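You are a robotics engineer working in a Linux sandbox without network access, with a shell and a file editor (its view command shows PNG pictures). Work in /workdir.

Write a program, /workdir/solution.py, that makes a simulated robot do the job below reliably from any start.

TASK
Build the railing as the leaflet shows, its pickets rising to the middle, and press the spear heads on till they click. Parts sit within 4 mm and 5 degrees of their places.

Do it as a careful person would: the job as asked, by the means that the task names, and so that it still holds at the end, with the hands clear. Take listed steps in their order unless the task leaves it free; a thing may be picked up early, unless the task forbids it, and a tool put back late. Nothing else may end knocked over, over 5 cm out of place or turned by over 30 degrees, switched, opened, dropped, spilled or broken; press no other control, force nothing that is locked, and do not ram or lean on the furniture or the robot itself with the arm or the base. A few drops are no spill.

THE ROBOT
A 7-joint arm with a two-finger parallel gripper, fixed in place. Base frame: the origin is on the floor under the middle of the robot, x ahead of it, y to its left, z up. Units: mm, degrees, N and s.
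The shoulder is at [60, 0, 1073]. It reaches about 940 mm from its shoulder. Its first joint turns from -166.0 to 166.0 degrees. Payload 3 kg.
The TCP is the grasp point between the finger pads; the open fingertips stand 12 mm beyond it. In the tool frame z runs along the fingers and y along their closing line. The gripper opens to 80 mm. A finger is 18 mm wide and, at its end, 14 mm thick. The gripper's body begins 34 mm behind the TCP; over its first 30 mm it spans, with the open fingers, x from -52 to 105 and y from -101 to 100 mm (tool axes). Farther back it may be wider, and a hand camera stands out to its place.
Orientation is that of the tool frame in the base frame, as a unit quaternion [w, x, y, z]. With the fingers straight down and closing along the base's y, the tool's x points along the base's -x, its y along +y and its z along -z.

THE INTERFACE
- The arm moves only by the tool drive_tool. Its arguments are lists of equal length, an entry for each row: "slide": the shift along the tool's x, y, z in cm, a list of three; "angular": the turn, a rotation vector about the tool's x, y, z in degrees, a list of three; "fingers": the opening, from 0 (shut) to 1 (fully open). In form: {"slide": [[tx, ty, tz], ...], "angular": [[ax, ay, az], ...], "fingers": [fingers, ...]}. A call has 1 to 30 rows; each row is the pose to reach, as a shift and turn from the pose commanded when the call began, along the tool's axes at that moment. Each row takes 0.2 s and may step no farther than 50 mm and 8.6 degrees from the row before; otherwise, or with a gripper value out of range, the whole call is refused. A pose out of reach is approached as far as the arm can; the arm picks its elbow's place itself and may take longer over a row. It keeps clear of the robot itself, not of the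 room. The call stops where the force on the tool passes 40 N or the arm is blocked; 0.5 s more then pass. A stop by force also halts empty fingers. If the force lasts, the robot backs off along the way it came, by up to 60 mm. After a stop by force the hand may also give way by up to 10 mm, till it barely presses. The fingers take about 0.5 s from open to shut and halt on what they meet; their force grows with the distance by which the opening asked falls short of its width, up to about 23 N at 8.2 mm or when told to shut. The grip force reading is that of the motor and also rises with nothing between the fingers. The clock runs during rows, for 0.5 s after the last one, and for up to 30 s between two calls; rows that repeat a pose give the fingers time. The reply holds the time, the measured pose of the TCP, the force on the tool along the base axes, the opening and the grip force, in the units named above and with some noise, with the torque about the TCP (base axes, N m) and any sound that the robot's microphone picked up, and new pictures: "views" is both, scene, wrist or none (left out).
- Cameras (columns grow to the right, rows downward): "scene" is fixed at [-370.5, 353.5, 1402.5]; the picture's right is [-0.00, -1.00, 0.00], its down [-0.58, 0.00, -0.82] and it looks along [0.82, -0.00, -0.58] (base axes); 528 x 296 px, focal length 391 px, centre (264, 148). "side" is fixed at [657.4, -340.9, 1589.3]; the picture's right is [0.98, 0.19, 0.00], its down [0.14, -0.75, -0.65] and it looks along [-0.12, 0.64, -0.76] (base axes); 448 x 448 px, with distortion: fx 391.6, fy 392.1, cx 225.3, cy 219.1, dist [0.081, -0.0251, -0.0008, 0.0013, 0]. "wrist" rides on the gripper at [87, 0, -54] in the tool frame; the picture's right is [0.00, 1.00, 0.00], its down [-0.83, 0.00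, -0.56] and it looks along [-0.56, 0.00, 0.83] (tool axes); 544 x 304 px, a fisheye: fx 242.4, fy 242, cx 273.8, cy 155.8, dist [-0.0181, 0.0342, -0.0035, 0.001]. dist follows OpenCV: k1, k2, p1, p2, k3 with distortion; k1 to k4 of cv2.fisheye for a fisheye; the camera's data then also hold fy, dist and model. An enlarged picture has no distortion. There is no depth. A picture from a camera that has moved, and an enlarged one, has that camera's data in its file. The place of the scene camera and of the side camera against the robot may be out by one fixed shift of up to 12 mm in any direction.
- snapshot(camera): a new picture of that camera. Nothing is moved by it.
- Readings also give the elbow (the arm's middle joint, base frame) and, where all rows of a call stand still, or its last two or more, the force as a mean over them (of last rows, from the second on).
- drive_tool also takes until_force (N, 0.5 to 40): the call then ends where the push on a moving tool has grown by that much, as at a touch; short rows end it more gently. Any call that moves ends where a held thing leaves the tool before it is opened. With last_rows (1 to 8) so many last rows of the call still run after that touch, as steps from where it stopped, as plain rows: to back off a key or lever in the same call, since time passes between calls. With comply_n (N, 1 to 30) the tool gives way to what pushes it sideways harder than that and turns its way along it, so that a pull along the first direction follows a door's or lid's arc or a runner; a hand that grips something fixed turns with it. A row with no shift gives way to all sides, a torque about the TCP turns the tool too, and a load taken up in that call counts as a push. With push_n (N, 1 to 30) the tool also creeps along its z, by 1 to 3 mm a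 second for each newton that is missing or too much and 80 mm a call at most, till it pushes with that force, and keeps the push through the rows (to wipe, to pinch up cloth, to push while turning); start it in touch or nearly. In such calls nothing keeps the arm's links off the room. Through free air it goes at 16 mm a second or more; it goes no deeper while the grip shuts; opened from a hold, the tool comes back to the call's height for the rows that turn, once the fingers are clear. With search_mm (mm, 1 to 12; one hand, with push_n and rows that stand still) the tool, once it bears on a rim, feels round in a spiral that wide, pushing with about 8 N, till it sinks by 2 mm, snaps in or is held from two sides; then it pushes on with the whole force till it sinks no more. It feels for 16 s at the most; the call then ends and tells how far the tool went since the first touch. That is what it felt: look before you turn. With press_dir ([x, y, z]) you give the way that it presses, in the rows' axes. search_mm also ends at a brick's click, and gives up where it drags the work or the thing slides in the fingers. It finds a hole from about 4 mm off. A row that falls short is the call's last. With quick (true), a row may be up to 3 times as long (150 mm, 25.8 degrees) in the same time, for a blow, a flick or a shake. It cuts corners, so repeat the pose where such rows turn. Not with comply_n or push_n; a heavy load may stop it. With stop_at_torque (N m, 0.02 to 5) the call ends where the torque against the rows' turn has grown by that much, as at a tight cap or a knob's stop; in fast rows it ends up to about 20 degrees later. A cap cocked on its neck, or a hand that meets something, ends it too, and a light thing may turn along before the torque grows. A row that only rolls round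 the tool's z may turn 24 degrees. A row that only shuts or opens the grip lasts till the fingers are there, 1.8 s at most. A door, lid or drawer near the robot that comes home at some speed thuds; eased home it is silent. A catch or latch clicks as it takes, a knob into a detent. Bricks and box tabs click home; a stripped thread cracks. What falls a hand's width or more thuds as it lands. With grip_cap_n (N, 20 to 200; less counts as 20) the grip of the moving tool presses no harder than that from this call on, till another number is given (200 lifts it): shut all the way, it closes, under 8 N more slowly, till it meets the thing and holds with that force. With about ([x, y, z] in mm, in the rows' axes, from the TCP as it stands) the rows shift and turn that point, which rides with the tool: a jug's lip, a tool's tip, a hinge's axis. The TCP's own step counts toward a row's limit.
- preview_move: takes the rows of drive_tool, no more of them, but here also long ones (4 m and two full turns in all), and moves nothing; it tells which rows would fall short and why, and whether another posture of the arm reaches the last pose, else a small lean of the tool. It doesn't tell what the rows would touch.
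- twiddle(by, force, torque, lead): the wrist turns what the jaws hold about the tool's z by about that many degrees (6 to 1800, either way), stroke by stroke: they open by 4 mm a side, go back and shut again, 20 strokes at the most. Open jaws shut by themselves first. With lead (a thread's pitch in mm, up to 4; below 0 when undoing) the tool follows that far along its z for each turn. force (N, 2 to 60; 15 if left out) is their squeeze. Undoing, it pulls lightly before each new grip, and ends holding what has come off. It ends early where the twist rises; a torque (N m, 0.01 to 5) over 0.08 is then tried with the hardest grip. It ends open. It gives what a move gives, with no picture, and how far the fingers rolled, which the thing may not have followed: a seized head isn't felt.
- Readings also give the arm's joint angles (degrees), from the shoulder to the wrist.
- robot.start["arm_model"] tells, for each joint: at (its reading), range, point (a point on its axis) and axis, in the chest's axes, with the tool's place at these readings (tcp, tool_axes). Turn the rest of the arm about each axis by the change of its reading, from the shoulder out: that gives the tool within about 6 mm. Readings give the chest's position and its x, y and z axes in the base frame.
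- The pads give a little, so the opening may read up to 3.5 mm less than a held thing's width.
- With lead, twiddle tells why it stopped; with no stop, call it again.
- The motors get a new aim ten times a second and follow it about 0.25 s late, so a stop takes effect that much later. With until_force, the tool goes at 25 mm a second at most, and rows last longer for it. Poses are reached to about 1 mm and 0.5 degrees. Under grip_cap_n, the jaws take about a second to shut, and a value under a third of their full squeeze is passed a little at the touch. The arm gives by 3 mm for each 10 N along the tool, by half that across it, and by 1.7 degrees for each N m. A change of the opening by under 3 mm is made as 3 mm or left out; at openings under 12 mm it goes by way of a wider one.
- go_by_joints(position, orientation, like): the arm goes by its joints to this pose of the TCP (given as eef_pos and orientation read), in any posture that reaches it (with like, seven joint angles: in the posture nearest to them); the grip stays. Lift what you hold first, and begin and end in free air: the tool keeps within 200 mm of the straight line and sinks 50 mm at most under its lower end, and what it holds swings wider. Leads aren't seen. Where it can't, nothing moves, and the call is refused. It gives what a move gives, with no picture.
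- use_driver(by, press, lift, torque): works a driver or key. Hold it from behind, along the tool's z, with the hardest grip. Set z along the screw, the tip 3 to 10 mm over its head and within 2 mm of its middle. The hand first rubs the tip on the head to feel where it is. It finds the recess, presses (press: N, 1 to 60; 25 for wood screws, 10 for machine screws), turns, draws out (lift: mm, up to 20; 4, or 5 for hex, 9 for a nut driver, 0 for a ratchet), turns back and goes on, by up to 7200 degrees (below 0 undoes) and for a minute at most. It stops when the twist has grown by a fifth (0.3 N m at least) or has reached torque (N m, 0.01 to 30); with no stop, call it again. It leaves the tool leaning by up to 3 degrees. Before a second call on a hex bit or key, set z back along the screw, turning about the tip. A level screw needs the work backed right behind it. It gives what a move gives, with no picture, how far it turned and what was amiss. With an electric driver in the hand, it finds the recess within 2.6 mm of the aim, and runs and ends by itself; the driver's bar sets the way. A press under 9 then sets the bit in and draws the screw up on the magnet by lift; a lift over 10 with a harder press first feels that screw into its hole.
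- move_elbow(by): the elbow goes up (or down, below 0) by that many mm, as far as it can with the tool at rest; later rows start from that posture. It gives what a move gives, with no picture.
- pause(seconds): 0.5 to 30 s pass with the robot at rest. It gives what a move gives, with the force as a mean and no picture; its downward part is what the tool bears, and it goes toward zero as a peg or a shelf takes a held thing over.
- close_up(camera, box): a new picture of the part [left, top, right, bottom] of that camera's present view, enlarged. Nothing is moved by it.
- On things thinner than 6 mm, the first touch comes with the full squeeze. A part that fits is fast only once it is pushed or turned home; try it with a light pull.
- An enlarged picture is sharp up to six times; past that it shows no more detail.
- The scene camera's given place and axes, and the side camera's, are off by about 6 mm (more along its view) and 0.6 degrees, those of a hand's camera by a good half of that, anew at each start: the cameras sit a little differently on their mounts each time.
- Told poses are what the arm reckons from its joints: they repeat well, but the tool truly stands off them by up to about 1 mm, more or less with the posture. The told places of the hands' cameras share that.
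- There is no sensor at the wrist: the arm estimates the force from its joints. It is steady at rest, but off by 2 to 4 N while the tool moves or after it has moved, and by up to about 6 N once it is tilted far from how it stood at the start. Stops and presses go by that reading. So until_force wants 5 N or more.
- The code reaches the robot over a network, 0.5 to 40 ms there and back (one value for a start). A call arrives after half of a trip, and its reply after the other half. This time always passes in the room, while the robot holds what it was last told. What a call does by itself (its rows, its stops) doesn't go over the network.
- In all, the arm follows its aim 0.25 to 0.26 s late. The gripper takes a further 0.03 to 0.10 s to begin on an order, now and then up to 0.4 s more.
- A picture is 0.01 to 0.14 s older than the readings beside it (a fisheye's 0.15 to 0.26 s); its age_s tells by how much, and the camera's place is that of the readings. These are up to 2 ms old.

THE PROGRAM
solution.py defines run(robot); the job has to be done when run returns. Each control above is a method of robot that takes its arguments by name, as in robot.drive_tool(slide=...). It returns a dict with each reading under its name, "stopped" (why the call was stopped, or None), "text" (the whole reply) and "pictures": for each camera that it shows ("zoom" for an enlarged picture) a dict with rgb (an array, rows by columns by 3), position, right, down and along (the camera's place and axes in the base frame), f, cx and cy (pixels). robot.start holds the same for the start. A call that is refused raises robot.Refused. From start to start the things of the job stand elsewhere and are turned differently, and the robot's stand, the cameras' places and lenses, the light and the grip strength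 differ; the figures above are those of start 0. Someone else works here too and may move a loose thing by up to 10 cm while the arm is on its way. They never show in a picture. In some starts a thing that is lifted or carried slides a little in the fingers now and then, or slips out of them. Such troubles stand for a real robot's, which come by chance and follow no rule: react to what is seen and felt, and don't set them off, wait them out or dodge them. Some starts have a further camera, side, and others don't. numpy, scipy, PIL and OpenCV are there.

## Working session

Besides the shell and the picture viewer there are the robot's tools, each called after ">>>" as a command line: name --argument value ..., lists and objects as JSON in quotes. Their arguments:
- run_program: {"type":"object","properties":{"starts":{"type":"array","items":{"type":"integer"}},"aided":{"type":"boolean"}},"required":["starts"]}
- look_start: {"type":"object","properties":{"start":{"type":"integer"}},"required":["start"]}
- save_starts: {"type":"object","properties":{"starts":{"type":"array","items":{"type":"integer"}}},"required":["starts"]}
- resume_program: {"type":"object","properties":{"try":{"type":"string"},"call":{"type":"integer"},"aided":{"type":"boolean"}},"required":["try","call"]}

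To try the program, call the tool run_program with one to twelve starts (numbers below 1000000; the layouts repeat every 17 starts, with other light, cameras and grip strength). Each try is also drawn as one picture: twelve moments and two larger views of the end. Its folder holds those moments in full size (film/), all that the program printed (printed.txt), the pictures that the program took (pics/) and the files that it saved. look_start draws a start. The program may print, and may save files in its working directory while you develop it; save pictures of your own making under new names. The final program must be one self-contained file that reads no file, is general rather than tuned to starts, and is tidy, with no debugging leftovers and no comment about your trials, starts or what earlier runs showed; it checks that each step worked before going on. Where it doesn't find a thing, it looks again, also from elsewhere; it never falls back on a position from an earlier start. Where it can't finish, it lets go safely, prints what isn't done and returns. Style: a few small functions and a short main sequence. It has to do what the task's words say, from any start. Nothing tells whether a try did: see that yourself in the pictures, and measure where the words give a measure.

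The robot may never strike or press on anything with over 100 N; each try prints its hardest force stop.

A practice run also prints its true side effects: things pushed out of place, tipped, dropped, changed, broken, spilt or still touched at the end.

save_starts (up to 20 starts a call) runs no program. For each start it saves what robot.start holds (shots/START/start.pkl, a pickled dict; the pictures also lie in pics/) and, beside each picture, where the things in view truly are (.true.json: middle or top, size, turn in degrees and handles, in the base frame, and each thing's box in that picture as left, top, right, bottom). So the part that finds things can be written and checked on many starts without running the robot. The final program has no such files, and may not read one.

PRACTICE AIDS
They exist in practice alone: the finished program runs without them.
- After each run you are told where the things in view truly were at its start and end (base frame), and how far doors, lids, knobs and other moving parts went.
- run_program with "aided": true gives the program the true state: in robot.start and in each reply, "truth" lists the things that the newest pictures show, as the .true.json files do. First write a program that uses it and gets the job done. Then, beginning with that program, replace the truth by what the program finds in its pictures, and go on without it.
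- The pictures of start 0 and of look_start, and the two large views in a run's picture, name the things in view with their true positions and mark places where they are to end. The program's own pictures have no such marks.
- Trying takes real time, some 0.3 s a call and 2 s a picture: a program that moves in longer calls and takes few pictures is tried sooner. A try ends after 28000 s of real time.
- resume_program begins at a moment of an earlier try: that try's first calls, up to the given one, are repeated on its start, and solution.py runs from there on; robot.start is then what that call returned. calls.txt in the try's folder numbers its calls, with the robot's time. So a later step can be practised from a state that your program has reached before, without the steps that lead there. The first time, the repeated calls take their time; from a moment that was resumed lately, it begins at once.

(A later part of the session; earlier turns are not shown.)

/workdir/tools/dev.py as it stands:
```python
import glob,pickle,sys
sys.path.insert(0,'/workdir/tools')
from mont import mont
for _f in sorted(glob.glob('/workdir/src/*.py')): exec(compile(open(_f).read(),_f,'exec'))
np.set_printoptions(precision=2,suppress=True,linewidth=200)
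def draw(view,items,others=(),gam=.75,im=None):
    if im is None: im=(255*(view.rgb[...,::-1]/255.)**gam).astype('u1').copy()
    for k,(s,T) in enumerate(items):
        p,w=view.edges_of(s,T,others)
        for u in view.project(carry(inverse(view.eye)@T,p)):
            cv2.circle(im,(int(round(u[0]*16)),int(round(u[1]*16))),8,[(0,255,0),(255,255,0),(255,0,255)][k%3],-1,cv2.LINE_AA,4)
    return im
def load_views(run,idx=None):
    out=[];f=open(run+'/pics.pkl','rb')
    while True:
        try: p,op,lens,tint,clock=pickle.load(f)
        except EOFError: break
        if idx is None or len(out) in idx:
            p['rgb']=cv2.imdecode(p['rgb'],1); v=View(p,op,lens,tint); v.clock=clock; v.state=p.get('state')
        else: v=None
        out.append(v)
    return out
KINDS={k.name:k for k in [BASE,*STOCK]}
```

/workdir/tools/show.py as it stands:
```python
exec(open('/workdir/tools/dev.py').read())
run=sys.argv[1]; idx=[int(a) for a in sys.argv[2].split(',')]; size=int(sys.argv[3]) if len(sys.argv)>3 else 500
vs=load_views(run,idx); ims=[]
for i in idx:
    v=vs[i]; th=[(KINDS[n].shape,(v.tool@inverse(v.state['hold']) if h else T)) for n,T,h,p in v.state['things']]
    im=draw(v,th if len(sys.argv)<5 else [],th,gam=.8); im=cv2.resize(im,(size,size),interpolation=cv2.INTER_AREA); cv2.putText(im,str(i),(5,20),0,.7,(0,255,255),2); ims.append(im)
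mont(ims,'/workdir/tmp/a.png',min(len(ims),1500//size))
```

View /workdir/tmp/a.png

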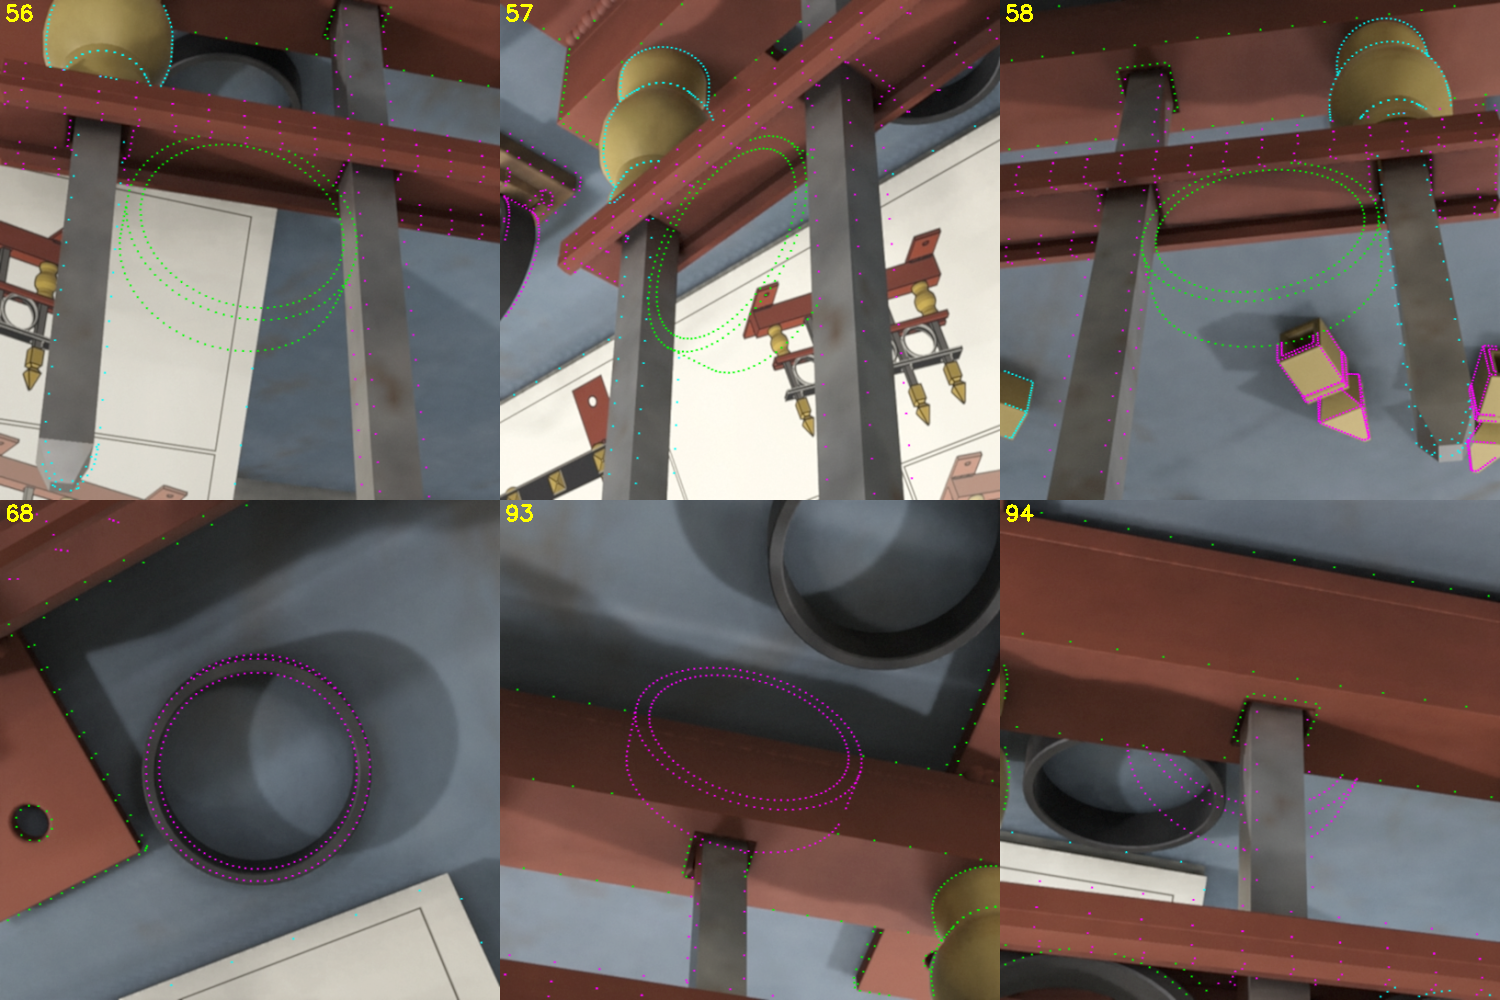

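```bash
cd /workdir && python tools/digest.py runs/033_start1{08,10,12,13,14,15} | grep -v "groove [-0-9]\|heard: thud.*rail\|heard: thud collar" | cut -c1-150; cat runs/033_start1{08,10,12,13,14,15}/printed.txt
```

```text
== runs/033_start108
10 call 32 things {} z 739.42 cpu 80.38
47   locate channel rail 0.54 [-0.91  0.62 -0.05  0.    0.    0.04] TRUE [ 0.5 -2.8 -0.6] tilt 0
53   held ring 0.95 [-1.72  0.03  2.05  0.01 -0.   -0.01] TRUE [1.3 0.5 1.3] tilt 90
70 call 351 INJECT groove
70 call 353 heard: thud ring grip 0 0.07 0.27
72   sits ring 0.0 [ 0.61  0.57  0.97 -1.02  0.17 -0.09] share 0.01 TRUE [-42.1 -46.8  -1.1] tilt 90
73   sits ring 0.09 [-0.1  -0.51 -0.54 -0.51  0.22  0.08] share 0.02 TRUE [-43.2 -47.1  -2.3] tilt 90
74   sits ring 0.15 [-0.51 -0.07  1.78 -2.65 -0.13  0.01] share 0.02 TRUE [-41.9 -48.7  -1.7] tilt 90
74 call 363 TROUBLE a ring does not sit in its place
83   sits ring 0.17 [-0.09 -2.74  0.88  0.16 -2.02 -0.08] share 0.08 TRUE [-42.3 -47.5  -4.5] tilt 90
83 call 391   found ring 0.56 False [475.68 431.76 745.  ] 0.26 TRUE [ 0.7 -0.2 -1. ] tilt 180
83 call 391 things {} z 738.91 cpu 259.85
86 call 400   found close ring [0.63 0.63 0.25 0.28] [476.   431.84 745.52] 1.3 TRUE [ 1.  -0.2 -0.5] tilt 180
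86 transfer ring grip 12 0.81 3.2 tops 65 65 halt [546.78 297.91 764.41]
88   held ring 0.67 [ 2.23  0.01 -1.6   0.08 -0.06 -0.05] TRUE [ 1.   0.  -2.8] tilt 88
90   locate ring 0.81 [ 9.59  0.03 -0.15  0.   -0.11  0.  ] TRUE [-1.5 -2.2 -1.6] tilt 90
92   held ring 0.87 [-1.07 -0.02  2.41  0.03 -0.   -0.02] TRUE [ 0.3 -1.3  0.7] tilt 90
101 transfer spear head grip 18 0.9 4.03 tops 65 65 halt [546.78 297.91 738.92]
121   locate spear head 0.0 [   1.25    0.31   71.11 -168.46    0.05    2.95]
122   locate spear head 0.0 [  1.33  -1.24  75.99 174.16  -0.06  -3.05]
123   locate spear head 0.0 [ 0.01  6.36  0.39  5.29 -0.   -0.09]
124   locate spear head 0.0 [   1.33    2.1    75.41 -179.47    0.06    3.15]
124 call 610 TROUBLE a spear head is not where it was
133   sits spear head 0.0 [-0.11  0.35 -0.05  0.5   0.37 -0.82] share 0.01
133 call 638   found spear head 0.74 True [653.63 346.21 748.28] 89.0
133 call 638 things {} z 739.13 cpu 370.65
139 call 671 end 1140.8 380.95
== runs/033_start110
10 call 32 things {} z 739.29 cpu 66.12
10 transfer spear head grip 30 0.97 0.94 tops 65 65 halt [648.53  54.38 747.69]
22 call 108 REFUSED [  88.1   54.8   -7.7   46.   -24.2   50.2 -128.8] [ 46.1   10.03   0.63 118.04  48.42  58.57  66.71]
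61   held ring 0.96 [-2.22  0.05  1.48  0.01 -0.   -0.  ] TRUE [ 1.3 -2.3  1.9] tilt 90
68 call 355 INJECT groove
70   sits ring 0.2 [ 0.16  0.01  1.09 -0.64 -0.07  0.07] share 0.1 TRUE [ 43.1 -48.6  -1.7] tilt 90
71   sits ring 0.06 [ 0.9  -0.02  0.08  0.79  0.22  0.02] share 0.09 TRUE [ 42.8 -48.3  -1.7] tilt 90
72   sits ring 0.06 [-0.11 -0.22 -0.46 -0.12  0.44  0.02] share 0.02 TRUE [ 42.2 -48.8  -1.9] tilt 90
72 call 367 TROUBLE a ring does not sit in its place
81   sits ring 0.11 [-1.53 -4.3  -0.64 -5.24 -2.11  0.08] share 0.13
81   sits ring 0.12 [-1.19  1.32 -2.47  0.28  0.35  0.02] share 0.11 TRUE [ 41.1 -51.1  -0.4] tilt 90
81 call 395   found ring 0.65 True [485.47 527.73 745.16] 0.26 TRUE [-0.5 -1.3 -0.8] tilt 180
81 call 395 things {} z 739.07 cpu 239.1
86 transfer ring grip 12 1.09 3.2 tops 73.94 65 halt [ 67.99 670.27 764.46]
87   locate ring 0.54 [-0.32 -0.49  0.23 -0.   -0.01  0.14] TRUE [ 0.  -1.1 -0.6] tilt 180
91   held ring 0.95 [-1.72  0.26  2.37 -0.08 -0.    0.06] TRUE [ 0.8 -2.3  0.8] tilt 89
122   base 0.86 [-1.58 -0.98  0.11 -0.   -0.    0.05]
122 call 636 end 1080.5 323.38
== runs/033_start112
10 call 32 things {} z 739.37 cpu 71.85
10 transfer spear head grip 31 1.14 0.94 tops 65 65 halt [ 544.03 -480.2   747.77]
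41   held collar 0.77 [ 0.22  0.05  0.29  0.07 -0.09  7.5 ] TRUE [-0.4  0.6 -1.1] tilt 0
46   held collar 0.77 [1.25 0.21 0.62 0.05 0.36 9.  ] TRUE [-0.3 -0.2 -0.2] tilt 1
51   locate channel rail 0.53 [ 0.22 -2.66  0.01 -0.    0.    0.14] TRUE [ 1.3 -0.7 -0.7] tilt 0
69 call 350 INJECT groove
71   sits ring 0.02 [-0.34  0.11  0.27 -0.09 -0.23  0.03] share 0.03 TRUE [-6.3 64.2 -1.6] tilt 90
72   base 0.96 [-1.67 -0.49  0.18 -0.    0.    0.03]
72   sits ring 0.31 [-0.58  0.26 -0.    1.06  1.06 -0.  ] share 0.24 TRUE [-6.6 62.7 -1.3] tilt 90
73   sits ring 0.13 [-0.44  0.52  0.52 -1.07 -0.2  -0.06] share 0.13 TRUE [-7.1 64.1 -1.3] tilt 90
73 call 362 TROUBLE a ring does not sit in its place
82   sits ring 0.13 [-0.63  1.96 -1.85  1.25 -0.35  0.1 ] share 0.03 TRUE [-9.  64.1  0.2] tilt 90
82   sits ring 0.12 [-1.8   2.41 -1.68  1.24 -0.34  0.04] share 0.02 TRUE [  2.5 -67.3   0.6] tilt 90
82 call 390   found ring 0.58 False [643.74  -0.34 745.41] 0.26 TRUE [-1.3 -1.3 -0.6] tilt 0
82 call 390 things {} z 739.0 cpu 253.8
85 call 399   found close ring [0.72 0.72 0.45 0.44] [643.59   0.01 746.18] 0.85 TRUE [-1.4 -1.   0.2] tilt 0
90 transfer ring grip 12 0.89 3.51 tops 95.42 65 halt [544.03 423.8  764.43]
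93 transfer spear head grip 10 0.17 0.1 tops 65 65 halt [ 494.03 -380.2   747.33]
94 transfer spear head grip 10 0.16 0.1 tops 65 65 halt [ 494.03 -380.2   747.33]
99   held ring 0.98 [-2.73 -0.14  2.68  0.05 -0.   -0.03] TRUE [-0.3 -1.   1.1] tilt 89
109   locate spear head 0.0 [   1.04   -9.49   60.06 -169.31    0.      2.95] TRUE [ 53.2 -97.6  -0.7] tilt 89
110   locate spear head 0.0 [   1.34   -6.49   75.67 -174.25    0.      3.04] TRUE [ 52.6 -82.4  -0.7] tilt 89
111   locate spear head 0.0 [-0.08  2.22 -4.16  0.67  0.   -0.01] TRUE [  47.2 -104.4   -0.7] tilt 89
112   locate spear head 0.0 [  0.97   5.55  55.22 168.35  -0.    -2.94] TRUE [  49.3 -102.4   -0.7] tilt 89
112 call 540 TROUBLE a spear head is not where it was
121   sits spear head 0.12 [-0.18 -0.37 -2.41  0.83  0.84 -1.02] share 0.19
121   sits spear head 0.08 [ 1.46  2.68  1.64  0.68 -1.04  0.9 ] share 0.14
121   sits spear head 0.0 [ 0.27  2.48  0.5   2.54 -0.55 -1.11] share 0.0
121   sits spear head 0.01 [-1.51  2.09  1.16  0.95  1.64  0.34] share 0.01
121   sits spear head 0.01 [-0.45  1.51 -0.27  0.12 -0.02 -0.6 ] share 0.0
121 call 568   found spear head 0.72 True [ 589.46 -386.62  748.  ] 89.0 TRUE [ 94.5 -35.6  -1. ] tilt 89
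121 call 568 things {} z 738.9 cpu 354.08
127   base 0.97 [-1.82 -0.02  0.24  0.    0.   -0.  ]
137 transfer spear head grip 33 1.22 4.15 tops 65 65 halt [544.03 369.8  747.46]
138   locate spear head 0.98 [  0.79  -0.5   52.96 179.81   0.01  -3.12]
138 transfer spear head grip 32 1.22 4.15 tops 65 65 halt [ 544.03 -172.21  747.46]
147 call 726 end 1243.0 393.47
== runs/033_start113
10 call 32 things {} z 738.92 cpu 87.46
37   held collar 0.81 [-0.07  0.07  0.28  0.01 -0.07  2.99] TRUE [ 0.1  0.2 -0.2] tilt 0
41   held collar 0.7 [ 0.24 -0.08  0.03 -3.59 -0.23 -9.87] TRUE [ 0.5  0.5 -0. ] tilt 0
42   held collar 0.64 [ 0.    0.01 -0.04  2.63  0.06  7.02] TRUE [ 1.1  0.6 -0.9] tilt 0
43   held collar 0.68 [-0.11  0.    0.04 -2.57 -0.15 -7.04] TRUE [ 0.   0.1 -0.6] tilt 0
44   held collar 0.68 [-0.06  0.04 -0.03  2.11  0.14  5.62] TRUE [ 0.7 -0.3 -0.8] tilt 0
47   locate channel rail 0.49 [-0.01  0.74  0.08  0.   -0.01 -0.14] TRUE [-1.2 -0.4 -0.8] tilt 0
57 call 287 REFUSED [ 26.   54.7  -5.1  68.7 -24.9  50.1 -96.3] [49.36 51.79 -0.16 44.29 -0.41 78.95  6.01]
62 call 313 REFUSED [ 34.9  62.2  -4.4  56.5 -36.1  59.1 -83.4] [49.99 28.22 -0.07 85.32 -1.35 56.54  7.29]
67   sits ring 0.8 [ 1.85  3.07  2.5  -1.06  1.29  0.27] share 0.98 TRUE [ 1.6 -0.5  1.4] tilt 90
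68   sits ring 0.88 [ 1.07  3.12 -2.74  1.04  1.35 -0.27] share 0.94 TRUE [-1.7  1.6  1.4] tilt 90
70 call 353 REFUSED [ 39.6  71.5 -22.5  48.5 -34.3  55.4 -82.5] [ 50.57  17.7    0.01 104.42  -1.72  47.98   8.34]
73 call 368 INJECT groove
73 call 370 heard: thud ring grip 0 0.67 0.26
75   sits ring 0.05 [ 1.26 -0.26  0.25 -1.69 -0.19  0.05] share 0.07 TRUE [-46.7 -43.9  -2.1] tilt 90
76   sits ring 0.01 [-1.38 -0.73 -0.56  0.32 -0.21  0.05] share 0.01 TRUE [-48.3 -46.5  -2.5] tilt 90
77   sits ring 0.09 [ 0.36 -0.66  2.09 -0.79 -0.35  0.02] share 0.03 TRUE [-45.1 -45.9  -2.5] tilt 90
77 call 381 TROUBLE a ring does not sit in its place
86   sits ring 0.17 [-2.52  2.2  -0.52  1.4   2.53 -0.02] share 0.05 TRUE [-49.6 -46.4   0.3] tilt 90
86 call 409   found ring 0.63 True [635.29 546.79 745.05] 0.26 TRUE [-0.7 -0.2 -0.9] tilt 180
86 call 409 things {} z 738.89 cpu 244.74
86 transfer ring grip 12 1.04 3.19 tops 65 65 halt [772.2   65.15 764.39]
87   locate ring 0.52 [-0.67 -1.53  0.27 -0.01 -0.   -0.35] TRUE [ 0.9  0.4 -0.7] tilt 180
91   held ring 0.94 [-3.08  0.05  1.81 -0.01 -0.    0.01] TRUE [-0.6 -0.4 -0.1] tilt 90
91   base 0.9 [ 0.08 -1.54 -0.1   0.    0.   -0.38]
95   sits ring 0.01 [-0.03 -0.66  0.54  0.66 -0.17  0.04] share 0.01 TRUE [-45.4 -43.   -2.3] tilt 90
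96   sits ring 0.14 [ 0.5   0.43 -0.41  0.72  1.19  0.  ] share 0.21 TRUE [-44.9 -43.5  -1.5] tilt 90
97   sits ring 0.24 [-0.96 -0.88  0.29 -1.89 -1.89  0.  ] share 0.12 TRUE [45.7 41.9 -3. ] tilt 90
97 call 464 TROUBLE a ring does not sit in its place
106   sits ring 0.3 [-1.98 -2.41  0.46 -4.74 -1.44 -0.03] share 0.08 TRUE [45.  40.7 -4.4] tilt 90
106 call 492   found ring 0.59 False [567.53 432.22 744.95] 0.26 TRUE [-0.5  0.2 -1.1] tilt 180
106 call 492 things {} z 738.79 cpu 327.17
109 call 501   found close ring [0.61 0.62 0.27 0.19] [567.97 431.95 745.97] 1.28 TRUE [-0.  -0.1 -0. ] tilt 180
109 transfer ring grip 12 0.78 4.27 tops 65 65 halt [772.2   65.15 764.29]
114   held ring 0.88 [-1.5  -0.06  2.44  0.05 -0.   -0.04] TRUE [-0.7 -0.6  0.4] tilt 91
118   sits ring 0.74 [-0.45  2.44  2.51 -1.35  1.4  -0.04] share 0.97 TRUE [ 1.  -0.8  0.4] tilt 90
119   sits ring 0.73 [-1.22  3.43 -2.09  0.74  2.16 -0.03] share 0.91 TRUE [-1.7  0.8  1.4] tilt 90
121   sits ring 0.41 [ 0.45  0.06  0.48  0.04 -0.58  0.16] share 0.79 TRUE [ 1.4  1.2 -1.6] tilt 90
126 transfer spear head grip 18 0.85 5.45 tops 65 65 halt [155.67 686.05 738.75]
133 transfer spear head grip 18 0.88 4.04 tops 65 65 halt [155.67 686.05 738.92]
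154 call 761 end 1294.3 431.11
== runs/033_start114
10 call 32 things {} z 738.85 cpu 75.23
10 transfer collar grip 24 1.17 0.39 tops 65 65 halt [ 52.36 723.   763.85]
11 transfer collar grip 24 1.07 0.39 tops 65 65 halt [ 52.36 723.   763.85]
13   held collar 0.88 [ 1.8   0.11 -3.11  4.32  0.82 -6.13] TRUE [-1.3 -1.  -0.6] tilt 1
39   held collar 0.73 [ 0.4   0.1   0.09  0.12 -0.1   9.  ] TRUE [-0.4  0.  -0.3] tilt 0
48   held collar 0.8 [-1.29 -0.06 -2.53 -0.01 -0.57  7.5 ] TRUE [-1.1 -0.4 -0.4] tilt 1
59   held ring 0.98 [-1.16  0.13  2.99 -0.04 -0.    0.03] TRUE [-0.5 -0.9  1.1] tilt 91
69   held ring 0.91 [-1.13  0.17  2.34 -0.04 -0.    0.03] TRUE [ 0.1 -1.7  1.7] tilt 91
71 call 368 INJECT groove
73   sits ring 0.0 [-0.66  0.65  0.16  0.19  0.01  0.09] share 0.01 TRUE [ 46.2 -46.1  -1. ] tilt 90
74   sits ring 0.16 [-0.02 -0.12 -0.48  0.28 -0.6   0.03] share 0.11 TRUE [ 44.3 -47.1  -1.8] tilt 90
75   sits ring 0.01 [-0.2   0.54  1.6  -0.65  0.12 -0.09] share 0.01 TRUE [ 45.2 -44.5  -1.1] tilt 90
75 call 380 TROUBLE a ring does not sit in its place
84   sits ring 0.14 [-0.13 -1.58  0.16  0.87  1.34  0.08] share 0.07 TRUE [-43.8  44.2  -3.3] tilt 90
84   sits ring 0.09 [-0.27 -2.24  0.26  1.66  1.71  0.03] share 0.02 TRUE [ 45.1 -45.5  -3.9] tilt 90
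84 call 409   found ring 0.65 True [467.56 469.33 744.89] 0.26 TRUE [-1.4  0.3 -1.1] tilt 0
84 call 409 things {} z 739.1 cpu 252.26
86   held ring 0.98 [-1.55 -0.01  2.34 -0.   -0.   -0.  ] TRUE [ 0.1 -0.7  2.1] tilt 90
89 transfer ring grip 12 1.22 3.5 tops 212.13 65 halt [246.81 528.55 764.57]
90   locate ring 0.0 [-0.  0.  0.  0.  0.  0.] TRUE [-1.4  0.3 -1.1] tilt 0
91   locate ring 0.54 [-0.91  0.5   0.13 -0.01  0.01  0.02] TRUE [-0.9 -0.6 -1. ] tilt 0
91 transfer ring grip 12 1.22 3.5 tops 210.71 65 halt [246.81 528.55 764.57]
92   locate ring 0.0 [ 0. -0.  0.  0. -0.  0.] TRUE [-0.9 -0.6 -1. ] tilt 0
93   locate ring 0.53 [-0.11 -0.17  0.11 -0.01  0.01 -0.  ] TRUE [-0.8 -0.5 -0.9] tilt 0
93 transfer ring grip 12 1.22 3.5 tops 210.67 65 halt [246.81 528.55 764.57]
94   locate ring 0.0 [-0.  0.  0.  0.  0. -0.] TRUE [-0.8 -0.5 -0.9] tilt 0
95   locate ring 0.54 [ 0.    0.41  0.12 -0.01  0.02  0.05] TRUE [-1.  -0.8 -0.8] tilt 0
96   held ring 0.98 [-0.85  0.05  2.72 -0.   -0.01  0.  ] TRUE [-1.5  0.2  1.4] tilt 90
99   held ring 0.97 [-3.18  0.07  2.32 -0.04 -0.    0.02] TRUE [ 0.3 -0.7  1.6] tilt 90
108   base 0.85 [-1.66 -0.32  0.24 -0.   -0.   -0.11]
110   base 0.98 [-1.22  1.08  0.09  0.    0.   -0.07]
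117 call 595 TROUBLE a spear head slipped out of the fingers
126   base 0.85 [ 1.05 -1.03 -0.4  -0.    0.   -0.11]
126   sits spear head 0.23 [ 0.17 -0.78 -1.8  -0.71  1.   -1.53] share 0.36 TRUE [-45.5  46.1  18.3] tilt 1
126   sits spear head 0.1 [-0.85  1.49 -0.71  2.31  1.43 -1.17] share 0.16
126   sits spear head 0.01 [ 0.43  1.99  0.28  2.15 -1.19 -0.58] share 0.02
126 call 622   found spear head 0.78 True [593.83 194.45 747.68] 88.99
126 call 622 things {} z 739.19 cpu 348.29
127 call 632 TROUBLE a spear head slipped out of the fingers
136   sits spear head 0.24 [-0.25 -1.18 -2.4  -0.73  1.33 -1.15] share 0.34 TRUE [-45.   46.2  17.7] tilt 1
136   sits spear head 0.1 [-1.08 -0.03 -1.18  0.06  0.92 -1.34] share 0.16
136   sits spear head 0.01 [ 1.73  1.23 -0.02  0.44 -2.42 -1.93] share 0.02
136 call 659   found spear head 0.77 True [594.47 188.27 747.8 ] 88.99
136 call 659 things {} z 739.19 cpu 367.92
140 transfer spear head grip 11 0.11 3.22 tops 65 65 halt [615.22 160.14 747.59]
147 transfer spear head grip 32 1.25 4.15 tops 65 65 halt [615.22 160.14 747.59]
155   base 0.86 [ 0.03 -1.94 -0.01 -0.    0.   -0.13]
157 call 788 end 1313.3 403.34
== runs/033_start115
10 call 32 things {} z 739.2 cpu 71.08
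33   held collar 0.69 [-0.06  0.07 -0.49  1.57 -0.01  4.21] TRUE [ 0.8 -0.1 -0. ] tilt 0
35   held collar 0.73 [-0.06  0.02  0.01 -1.55 -0.08 -4.23] TRUE [ 1.5 -0.2 -0. ] tilt 0
60 call 296 INJECT groove
61   sits ring 0.26 [ 0.23 -0.36 -0.75 -0.64  0.39  0.  ] share 0.05 TRUE [-30.7 -56.   -1.8] tilt 90
62   sits ring 0.02 [ 0.7   0.19 -1.1   0.42 -0.15 -0.09] share 0.01 TRUE [-30.7 -55.   -1.2] tilt 90
63   sits ring 0.09 [-1.21 -0.83  1.36 -0.43 -0.02 -0.04] share 0.12 TRUE [-30.2 -57.6  -2.2] tilt 90
64   sits ring 0.25 [-0.26 -0.42 -0.9   1.27 -0.93 -0.01] share 0.04 TRUE [-31.2 -55.2  -1.8] tilt 90
64 call 310 TROUBLE a ring does not sit in its place
73   sits ring 0.22 [-0.29  0.46 -0.19  3.93  2.18 -0.14] share 0.06
73   sits ring 0.18 [ 0.02 -0.36  0.19  4.3   0.7  -0.22] share 0.04
73   sits ring 0.26 [ 1.75 -5.5   1.14  0.98  2.09 -0.02] share 0.04 TRUE [-28.3 -55.6  -7. ] tilt 90
73 call 338   found ring 0.58 False [449.28 613.58 745.53] 0.26 TRUE [ 0.3 -0.4 -0.5] tilt 180
73 call 338 things {} z 739.41 cpu 242.24
76 call 348   found close ring [0.6  0.6  0.39 0.39 0.25 0.24 0.19 0.33 0.29] [449.1  613.71 745.86] 1.12 TRUE [ 0.1 -0.3 -0.1] tilt 180
83   held ring 0.92 [-1.31  0.02  2.31 -0.   -0.   -0.02] TRUE [-0.2 -1.   0.4] tilt 90
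86 transfer ring grip 9 0.76 6.52 tops 65 65 halt [ 33.81 670.37 745.34]
89 transfer ring grip 12 0.76 3.17 tops 65 65 halt [245.94 528.94 764.84]
90   locate ring 0.53 [0.38 0.81 0.36 0.01 0.02 0.19] TRUE [ 1.5 -0.8 -0.3] tilt 180
94   held ring 0.74 [-1.16 -0.18  2.26  0.05 -0.   -0.05] TRUE [-0.2 -1.2  0.7] tilt 90
98   sits ring 0.37 [ 0.59 -0.18  0.02  0.63  1.57 -0.05] share 0.78 TRUE [-0.3 -1.2 -1.4] tilt 90
103 transfer spear head grip 18 0.93 4.16 tops 65 65 halt [245.94 528.94 739.38]
105   held spear head 0.97 [ 0.38  0.03  1.17  0.   -4.44 -0.  ] TRUE [1.  0.4 0.7] tilt 5
113   held spear head 0.94 [-0.71  0.01  0.12  0.02  2.54 -0.02] TRUE [-29.3 -55.6  85.8] tilt 0
129 call 653 end 1143.7 382.48
```

```bash
cd /workdir && awk '/transfer ring/{f=1} /transfer flat/{f=0} f' runs/033_start113/log.txt | grep -A9 -E "  lower ring" | grep -v "^--" | sed 's/mean force.*//; s/gap.* q / q /' | cut -c1-175 | head -80
```

```text
  lower ring low 36.54 rise 95.8
   mv 268 437.6 [618.5 638.9 982.8] err [-0.26 -0.11  0.04  0.48  0.18 -0.13] F [-1.8, -0.6, 0.5]  q [  43   51    9   63  -13   42 -168] 
   mv 269 439.7 [618.3 639.3 968.8] err [-0.14 -0.54  0.09  0.48  0.18 -0.13] F [-1.0, -0.6, 1.6]  q [  43   52    9   63  -13   41 -168] 
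   mv 270 442.3 [618.3 639.6 916.9] err [-0.23 -0.76  0.76  0.48  0.18 -0.13] F [-2.1, -0.3, 1.0]  q [  43   56    9   64  -14   36 -167] 
   pic 55 f 1024.7
  groove 0.2 ring 0.4 tilt -0.01 TRUE [1.1 0.9 1.8] tilt 90
   mv 273 446.4 [619.4 639.  917.1] err [ 0.26  0.79  0.34  0.02 -0.03  0.01] F [-2.3, 0.2, 0.4]  q [  43   56    9   64  -14   36 -167]  
   mv 274 448.9 [618.4 639.4 917. ] err [-0.19  0.6   0.24  0.02 -0.03  0.01] F [-2.1, -0.3, 0.5]  q [  43   56    9   64  -14   36 -167]  
   mv 275 450.2 [618.4 639.5 916.9] err [-0.17  0.53  0.36  0.02 -0.03  0.01] F [-2.0, -0.3, 0.9]  q [  43   56    9   64  -14   36 -167]  
   mv 276 451.9 [ 618.8  639.7 1021.9] err [ 0.51 -0.11  0.1  -0.34 -0.01 -0.06] F [-2.0, 0.0, -0.3]  q [  43   50   10   60  -14   47 -168] 
  lower ring low 38.62 rise 115.8
   mv 296 480.4 [ 579.8  603.  1005.6] err [ 0.05  0.3  -0.22  0.43 -0.04 -0.15] F [-0.3, -0.5, -0.3]  q [50 51 -2 52  0 72  6] 
   mv 297 482.5 [580.  602.7 990.9] err [ 0.17 -0.06  0.47  0.43 -0.04 -0.15] F [-1.0, -0.7, 1.0]  q [50 51 -2 53  0 71  6] 
   mv 298 485.8 [580.3 602.9 922.2] err [-0.23 -0.12  0.03  0.43 -0.04 -0.15] F [-0.2, 0.0, 2.4]  q [50 54 -1 58  0 63  6] 
   pic 60 f 977.3
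  groove 0.0 ring -0.27 tilt 0.01 TRUE [-0.8 -0.5  1.2] tilt 91
   mv 301 488.4 [580.3 602.9 922.6] err [-0.   -0.    0.   -0.02 -0.11 -0.07] F [-0.2, 0.1, 2.8]  q [50 54 -1 58  0 63  6]  
   mv 302 490.3 [ 580.3  602.4 1043.2] err [ 0.08 -0.43  1.34  0.08 -0.05  0.02] F [-0.2, -0.1, -0.4]  q [50 52 -1 45  0 79  6] 
   mv 303 491.8 [ 580.3  602.3 1044.5] err [ 0.03 -0.5   0.04  0.08 -0.05  0.02] F [-0.2, -0.7, -0.3]  q [50 52 -1 44  0 79  6]  
   pic 61 f 1064.8
  lower ring low 31.53 rise 115.8
   mv 322 518.0 [ 530.9  556.7 1004.9] err [ 0.19  0.01 -0.11  0.   -0.15 -0.13] F [-0.2, 0.0, 0.3]  q [50 30  0 88 -2 51  8] 
   mv 323 520.1 [531.  556.6 990.9] err [ 0.18 -0.13 -0.11  0.   -0.15 -0.13] F [0.0, 0.7, 0.4]  q [50 31  0 89 -2 50  8] 
   mv 324 523.7 [531.2 556.8 914.6] err [-0.09 -0.12 -0.04  0.   -0.15 -0.13] F [-0.4, 0.0, 2.9]  q [49 37  1 92 -2 42  8] 
   pic 65 f 916.7
  groove -1.0 ring 0.52 tilt -0.0 TRUE [-0.4 -0.4  1.1] tilt 90
   mv 327 527.6 [531.2 556.8 914.7] err [-0.    0.51  0.    0.04 -0.17 -0.06] F [-0.2, 0.2, 2.7]  q [49 37  1 92 -2 42  8]  
   mv 328 530.1 [532.2 556.4 914.9] err [-0.48  0.04 -0.12 -0.   -0.06 -0.05] F [-1.1, -0.2, 2.8]  q [49 37  1 92 -2 42  8]  
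   mv 329 532.6 [531.3 556.8 914.5] err [-0.04  0.49  0.21  0.04 -0.17 -0.06] F [0.0, 0.1, 2.3]  q [49 37  1 92 -2 42  8]  
   mv 330 535.2 [531.3 556.8 914.5] err [-0.04  0.93  0.21  0.04 -0.17 -0.06] F [0.0, 0.1, 2.2]  q [49 37  1 92 -2 42  8]  
  lower ring low 10.39 rise 95.8
   mv 362 585.2 [486.3 513.8 986.4] err [-0.65 -0.6  -0.03 -0.42 -0.18  0.15] F [-0.6, 0.3, 0.7]  q [ 49  21   2 106  -2  43   9] 
   mv 363 587.3 [486.2 514.  971.7] err [-0.59 -0.38  0.67 -0.42 -0.18  0.15] F [-0.9, -0.2, 1.9]  q [ 49  22   2 107  -2  41   9] 
   mv 364 591.0 [485.7 514.  894.7] err [-0.31 -0.04  0.21 -0.42 -0.18  0.15] F [-1.3, 0.6, 1.0]  q [ 49  29   2 109  -3  32  10] 
   pic 73 f 778.2
  groove -1.2 ring 1.37 tilt -0.01 TRUE [-0.1 -0.6  0.5] tilt 89
   mv 367 595.0 [486.5 513.5 894.7] err [-0.12  0.37  0.33  0.09 -0.04 -0.02] F [-2.2, 0.4, -0.2]  q [ 49  29   2 109  -3  33  10]  
   mv 368 596.3 [484.2 515.6 894.6] err [ 0.13 -0.53  0.38  0.03 -0.18 -0.01] F [0.2, 0.9, 0.0]  q [ 49  29   2 109  -3  32  10]  
INJECT groove
   mv 369 597.6 [484.2 515.6 894.6] err [ 0.13 -0.53  0.38  0.03 -0.18 -0.01] F [0.2, 0.8, 0.4]  q [ 49  29   2 109  -3  32  10]  
  lower ring low 0.09 rise 0.0
   mv 426 709.3 [764.5  57.6 770.3] err [ 0.12  0.48 -0.05  0.13  0.28  0.01] F [-4.2, -0.1, -0.7]  q [ -7  50   8  98 108  37  34] 
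   mv 427 710.4 [764.7  57.7 766.7] err [ 2.21  0.55 -1.05  0.02  0.39 -0.1 ] F [-2.7, 0.0, 4.2]  q [ -7  50   8  98 108  37  34] 
   mv 428 712.1 [764.7  57.7 766.7] err [ 2.21  0.55 -1.05  0.02  0.39 -0.1 ] F [-3.6, 0.4, 0.4]  q [ -7  50   8  98 108  37  34]  
   mv 429 713.5 [763.7  57.6 829.1] err [-0.34 -0.08 -0.43  0.02  0.39 -0.1 ] F [-4.0, -0.3, 0.3]  q [ -7  42   8 103 105  36  39] 
   mv 430 714.8 [763.8  57.6 829.2] err [-0.22 -0.01 -0.42  0.02  0.39 -0.1 ] F [-4.0, -0.1, 0.6]  q [ -7  42   8 103 105  36  39]  
transfer ring grip 0 0.08 0.26 tops 65 140.8 goal [-96.    0.  118.2]
   mv 431 721.4 [768.2  67.9 917.7] err [ 0.63 -0.08 -0.14  0.13  0.14 -0.09] F [-0.8, 0.8, 0.0]  q [   5   35    2   93  -12   46 -120] 
   mv 432 722.4 [768.4  67.8 857.5] err [ 0.8  -0.15  0.1   0.12  0.14  0.01] F [-1.4, 0.3, 2.3]  q [   6   40    0   93  -12   40 -119] 
   pic 90 f 1185.5
  lower ring low 10.54 rise 95.8
   mv 446 741.0 [486.1 514.8 985.3] err [ 0.76  0.25 -0.07 -0.31  0.12 -0.35] F [-1.7, 0.4, 0.3]  q [ 48  21   3 106  -3  43   9] 
   mv 447 743.1 [486.5 514.8 971.7] err [ 0.4  -0.03 -0.41 -0.31  0.12 -0.35] F [0.1, 0.3, 2.0]  q [ 48  22   3 107  -3  42   9] 
   mv 448 746.8 [486.9 514.8 894.2] err [ 0.15 -0.3  -0.13 -0.31  0.12 -0.35] F [-0.8, 0.3, 1.8]  q [ 48  29   3 108  -4  33  10] 
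   pic 93 f 774.1
  groove -1.2 ring 1.23 tilt -0.0 TRUE [-0.2 -0.9  0.5] tilt 90
   mv 451 750.9 [487.8 514.6 894. ] err [-0.36  0.41  0.57 -0.05 -0.09 -0.02] F [-1.7, 0.2, 1.4]  q [ 48  29   3 108  -4  33  10]  
   mv 452 753.4 [487.4 513.9 894.2] err [ 0.36  0.6   0.24 -0.05 -0.09 -0.02] F [-1.0, 0.4, 1.5]  q [ 48  29   3 108  -4  33  10]  
   mv 453 754.7 [487.4 513.9 894.2] err [ 0.36  0.6   0.24 -0.05 -0.09 -0.02] F [-1.0, 0.5, 2.0]  q [ 48  29   3 108  -4  33  10]  
   mv 454 756.6 [ 485.6  514.7 1024. ] err [ 0.93  0.67  0.65  0.09 -0.22 -0.13] F [-0.3, -0.1, -0.2]  q [ 47  18   4 104  -4  48  10] 
  lower ring low 0.0 rise 0.0
   mv 518 904.6 [763.9  58.2 771.8] err [ 0.02 -0.21  0.44 -0.15 -0.05 -0.  ] F [-4.1, -1.1, 1.5]  q [ -7  49   7  98 108  37  34] 
   mv 519 905.7 [764.1  58.3 766.4] err [ 0.65 -0.14  0.31 -0.04  0.04  0.01] F [-3.9, -0.1, 2.3]  q [ -7  50   7  98 108  37  34] 
   mv 520 907.0 [764.1  58.3 766.4] err [ 0.65 -0.14  0.31 -0.04  0.04  0.01] F [-3.7, 0.0, 2.4]  q [ -7  50   7  98 108  37  34]  
   mv 521 908.3 [763.1  57.6 831.2] err [-0.15 -0.34 -0.61 -0.11 -0.15  0.02] F [-2.9, -0.3, -1.4]  q [ -7  41   8 103 105  36  40] 
   mv 522 909.6 [763.7  58.7 831.4] err [ 0.65 -0.7   0.31 -0.11 -0.15  0.02] F [-3.0, -0.4, -0.9]  q [ -7  41   8 103 105  35  40]  
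transfer ring grip 0 0.08 1.33 tops 65 160.8 goal [ 32.    0.  118.2]
   mv 523 916.0 [767.4  68.2 917.7] err [ 0.06  0.57 -0.44  0.03 -0.07  0.  ] F [-0.4, 0.0, -0.5]  q [   6   35    1   93  -11   46 -121] 
   mv 524 917.0 [767.8  68.4 857.1] err [ 0.09  0.14  0.18  0.08 -0.23  0.12] F [-0.3, -0.4, 0.6]  q [   6   40    0   93  -12   41 -119] 
   pic 113 f 1185.5
  lower ring low 38.16 rise 115.8
   mv 538 935.3 [ 580.9  603.1 1005.6] err [-0.34 -0.25 -0.63 -0.15  0.16  0.05] F [-0.6, -0.3, 1.1]  q [50 52 -1 50  1 73  6] 
   mv 539 937.4 [581.  603.3 991. ] err [-0.49 -0.17 -0.01 -0.15  0.16  0.05] F [-0.2, 0.3, 1.8]  q [50 52 -1 52  0 71  6] 
   mv 540 940.7 [580.9 603.1 921.1] err [-0.26 -0.25  0.23 -0.15  0.16  0.05] F [-0.4, 0.6, 1.2]  q [50 54 -1 58  0 63  6] 
   pic 116 f 969.1
  groove -0.5 ring 0.45 tilt -0.0 TRUE [-0.8 -1.2  1.4] tilt 91
   mv 543 944.6 [580.8 603.  921.1] err [ 0.    0.42  0.    0.06 -0.04 -0.08] F [-0.5, 0.5, 1.2]  q [50 54 -1 58  0 63  6]  
   mv 544 947.1 [580.8 603.  921.1] err [ 0.    0.84  0.    0.06 -0.04 -0.08] F [-0.5, 0.5, 1.2]  q [50 54 -1 58  0 63  6]  
   mv 545 949.6 [581.6 602.9 921.1] err [-0.51  0.64  0.04  0.06 -0.04 -0.08] F [-1.0, -0.1, 0.6]  q [50 55 -1 58  0 63  6]  
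   mv 546 951.0 [581.7 602.9 921.1] err [-0.58  0.57  0.05  0.06 -0.04 -0.08] F [-0.7, 0.0, 1.1]  q [50 55 -1 58  0 63  6]  
```

```bash
cd /workdir && export OMP_NUM_THREADS=1 OPENBLAS_NUM_THREADS=1 && awk '/transfer ring/{f=1} /transfer flat/{f=0} f' runs/033_start113/log.txt | grep -E "pic|sits|transfer|heard|TROUB" | awk '/pic/{p=$2;next}{print p,$0}' | sed 's/err.*heard/heard/' | cut -c1-150; rm -f tmp/a.png; python tools/show.py runs/033_start113 60,61,65,66,67,68 500
```

```text
 transfer ring grip 0 0.12 1.19 tops 65 140.8 goal [ 96.    0.  118.2]
56   sits ring 0.5 [-0.42  0.27  1.45 -0.93  0.13 -0.01] share 0.76 TRUE [ 1.9 -1.1 -1.2] tilt 90
56 transfer ring grip 0 0.17 1.33 tops 65 160.8 goal [ 32.    0.  118.2]
61   sits ring 0.67 [-0.06 -0.11  1.03  0.91 -0.64 -0.01] share 0.73 TRUE [-3.4  5.8 -2.8] tilt 75
61 transfer ring grip 0 0.31 0.59 tops 65 160.8 goal [-32.    0.  118.2]
66   sits ring 0.57 [ 0.19  0.39 -0.57  0.28 -0.98 -0.01] share 0.43 TRUE [-1.1  0.4 -1.4] tilt 90
67   sits ring 0.8 [ 1.85  3.07  2.5  -1.06  1.29  0.27] share 0.98 TRUE [ 1.6 -0.5  1.4] tilt 90
68   sits ring 0.88 [ 1.07  3.12 -2.74  1.04  1.35 -0.27] share 0.94 TRUE [-1.7  1.6  1.4] tilt 90
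69   sits ring 0.69 [ 0.58  1.74  0.6  -0.68  0.41 -0.11] share 0.92 TRUE [0.3 0.3 0. ] tilt 90
69 transfer ring grip 0 0.67 0.26 tops 65 140.8 goal [-96.    0.  118.2]
73    mv 370 599.5 [ 484.8  514.5 1025. ] heard: thud
74   sits ring 0.8 [ 0.02 -0.25  1.05  1.13 -0.9  -0.  ] share 0.11 TRUE [-46.7 -46.2  -2.1] tilt 90
75   sits ring 0.05 [ 1.26 -0.26  0.25 -1.69 -0.19  0.05] share 0.07 TRUE [-46.7 -43.9  -2.1] tilt 90
76   sits ring 0.01 [-1.38 -0.73 -0.56  0.32 -0.21  0.05] share 0.01 TRUE [-48.3 -46.5  -2.5] tilt 90
77   sits ring 0.09 [ 0.36 -0.66  2.09 -0.79 -0.35  0.02] share 0.03 TRUE [-45.1 -45.9  -2.5] tilt 90
77 TROUBLE a ring does not sit in its place
86   sits ring 0.17 [-2.52  2.2  -0.52  1.4   2.53 -0.02] share 0.05 TRUE [-49.6 -46.4   0.3] tilt 90
86 transfer ring grip 12 1.04 3.19 tops 65 65 halt [772.2   65.15 764.39]
89 transfer ring grip 0 0.08 0.26 tops 65 140.8 goal [-96.    0.  118.2]
94   sits ring 0.68 [ 0.45  0.73  1.    0.66 -0.56  0.  ] share 0.9 TRUE [-0.2 -0.9 -1.2] tilt 90
95   sits ring 0.01 [-0.03 -0.66  0.54  0.66 -0.17  0.04] share 0.01 TRUE [-45.4 -43.   -2.3] tilt 90
95   sits ring 0.62 [ 1.05  1.54  0.7  -1.69  0.53  0.14] share 0.96 TRUE [-0.1 -0.2 -0.1] tilt 90
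95   sits ring 0.65 [-0.78  1.54 -0.91  0.24 -0.64 -0.13] share 0.95 TRUE [-0.3  1.4 -0.1] tilt 90
95   sits ring 0.68 [ 1.2   1.4   1.54 -2.69  0.4  -0.12] share 0.96 TRUE [-0.1  0.5 -0.2] tilt 90
96   sits ring 0.14 [ 0.5   0.43 -0.41  0.72  1.19  0.  ] share 0.21 TRUE [-44.9 -43.5  -1.5] tilt 90
97   sits ring 0.24 [-0.96 -0.88  0.29 -1.89 -1.89  0.  ] share 0.12 TRUE [45.7 41.9 -3. ] tilt 90
97 TROUBLE a ring does not sit in its place
106   sits ring 0.3 [-1.98 -2.41  0.46 -4.74 -1.44 -0.03] share 0.08 TRUE [45.  40.7 -4.4] tilt 90
109 transfer ring grip 12 0.78 4.27 tops 65 65 halt [772.2   65.15 764.29]
112 transfer ring grip 0 0.08 1.33 tops 65 160.8 goal [ 32.    0.  118.2]
117   sits ring 0.61 [1.29 0.75 1.13 0.32 0.28 0.06] share 0.33 TRUE [ 1.7  0.5 -1.4] tilt 90
118   sits ring 0.74 [-0.45  2.44  2.51 -1.35  1.4  -0.04] share 0.97 TRUE [ 1.  -0.8  0.4] tilt 90
119   sits ring 0.73 [-1.22  3.43 -2.09  0.74  2.16 -0.03] share 0.91 TRUE [-1.7  0.8  1.4] tilt 90
120   sits ring 0.73 [ 0.62  1.3   0.71 -0.58  0.99 -0.01] share 0.83 TRUE [ 1.2  1.1 -0.8] tilt 90
121   sits ring 0.67 [ 0.83  1.56  0.69 -2.02  0.62  0.12] share 0.96 TRUE [-0.4  0.6 -0.1] tilt 90
121   sits ring 0.41 [ 0.45  0.06  0.48  0.04 -0.58  0.16] share 0.79 TRUE [ 1.4  1.2 -1.6] tilt 90
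121   sits ring 0.66 [ 1.01  1.36  1.43 -2.8   0.23 -0.12] share 0.95 TRUE [-0.3  0.3 -0.2] tilt 90
121   sits ring 0.64 [ 0.65  1.18  0.7  -1.23 -0.48 -0.29] share 0.95 TRUE [ 0.1  1.3 -0.4] tilt 90
```

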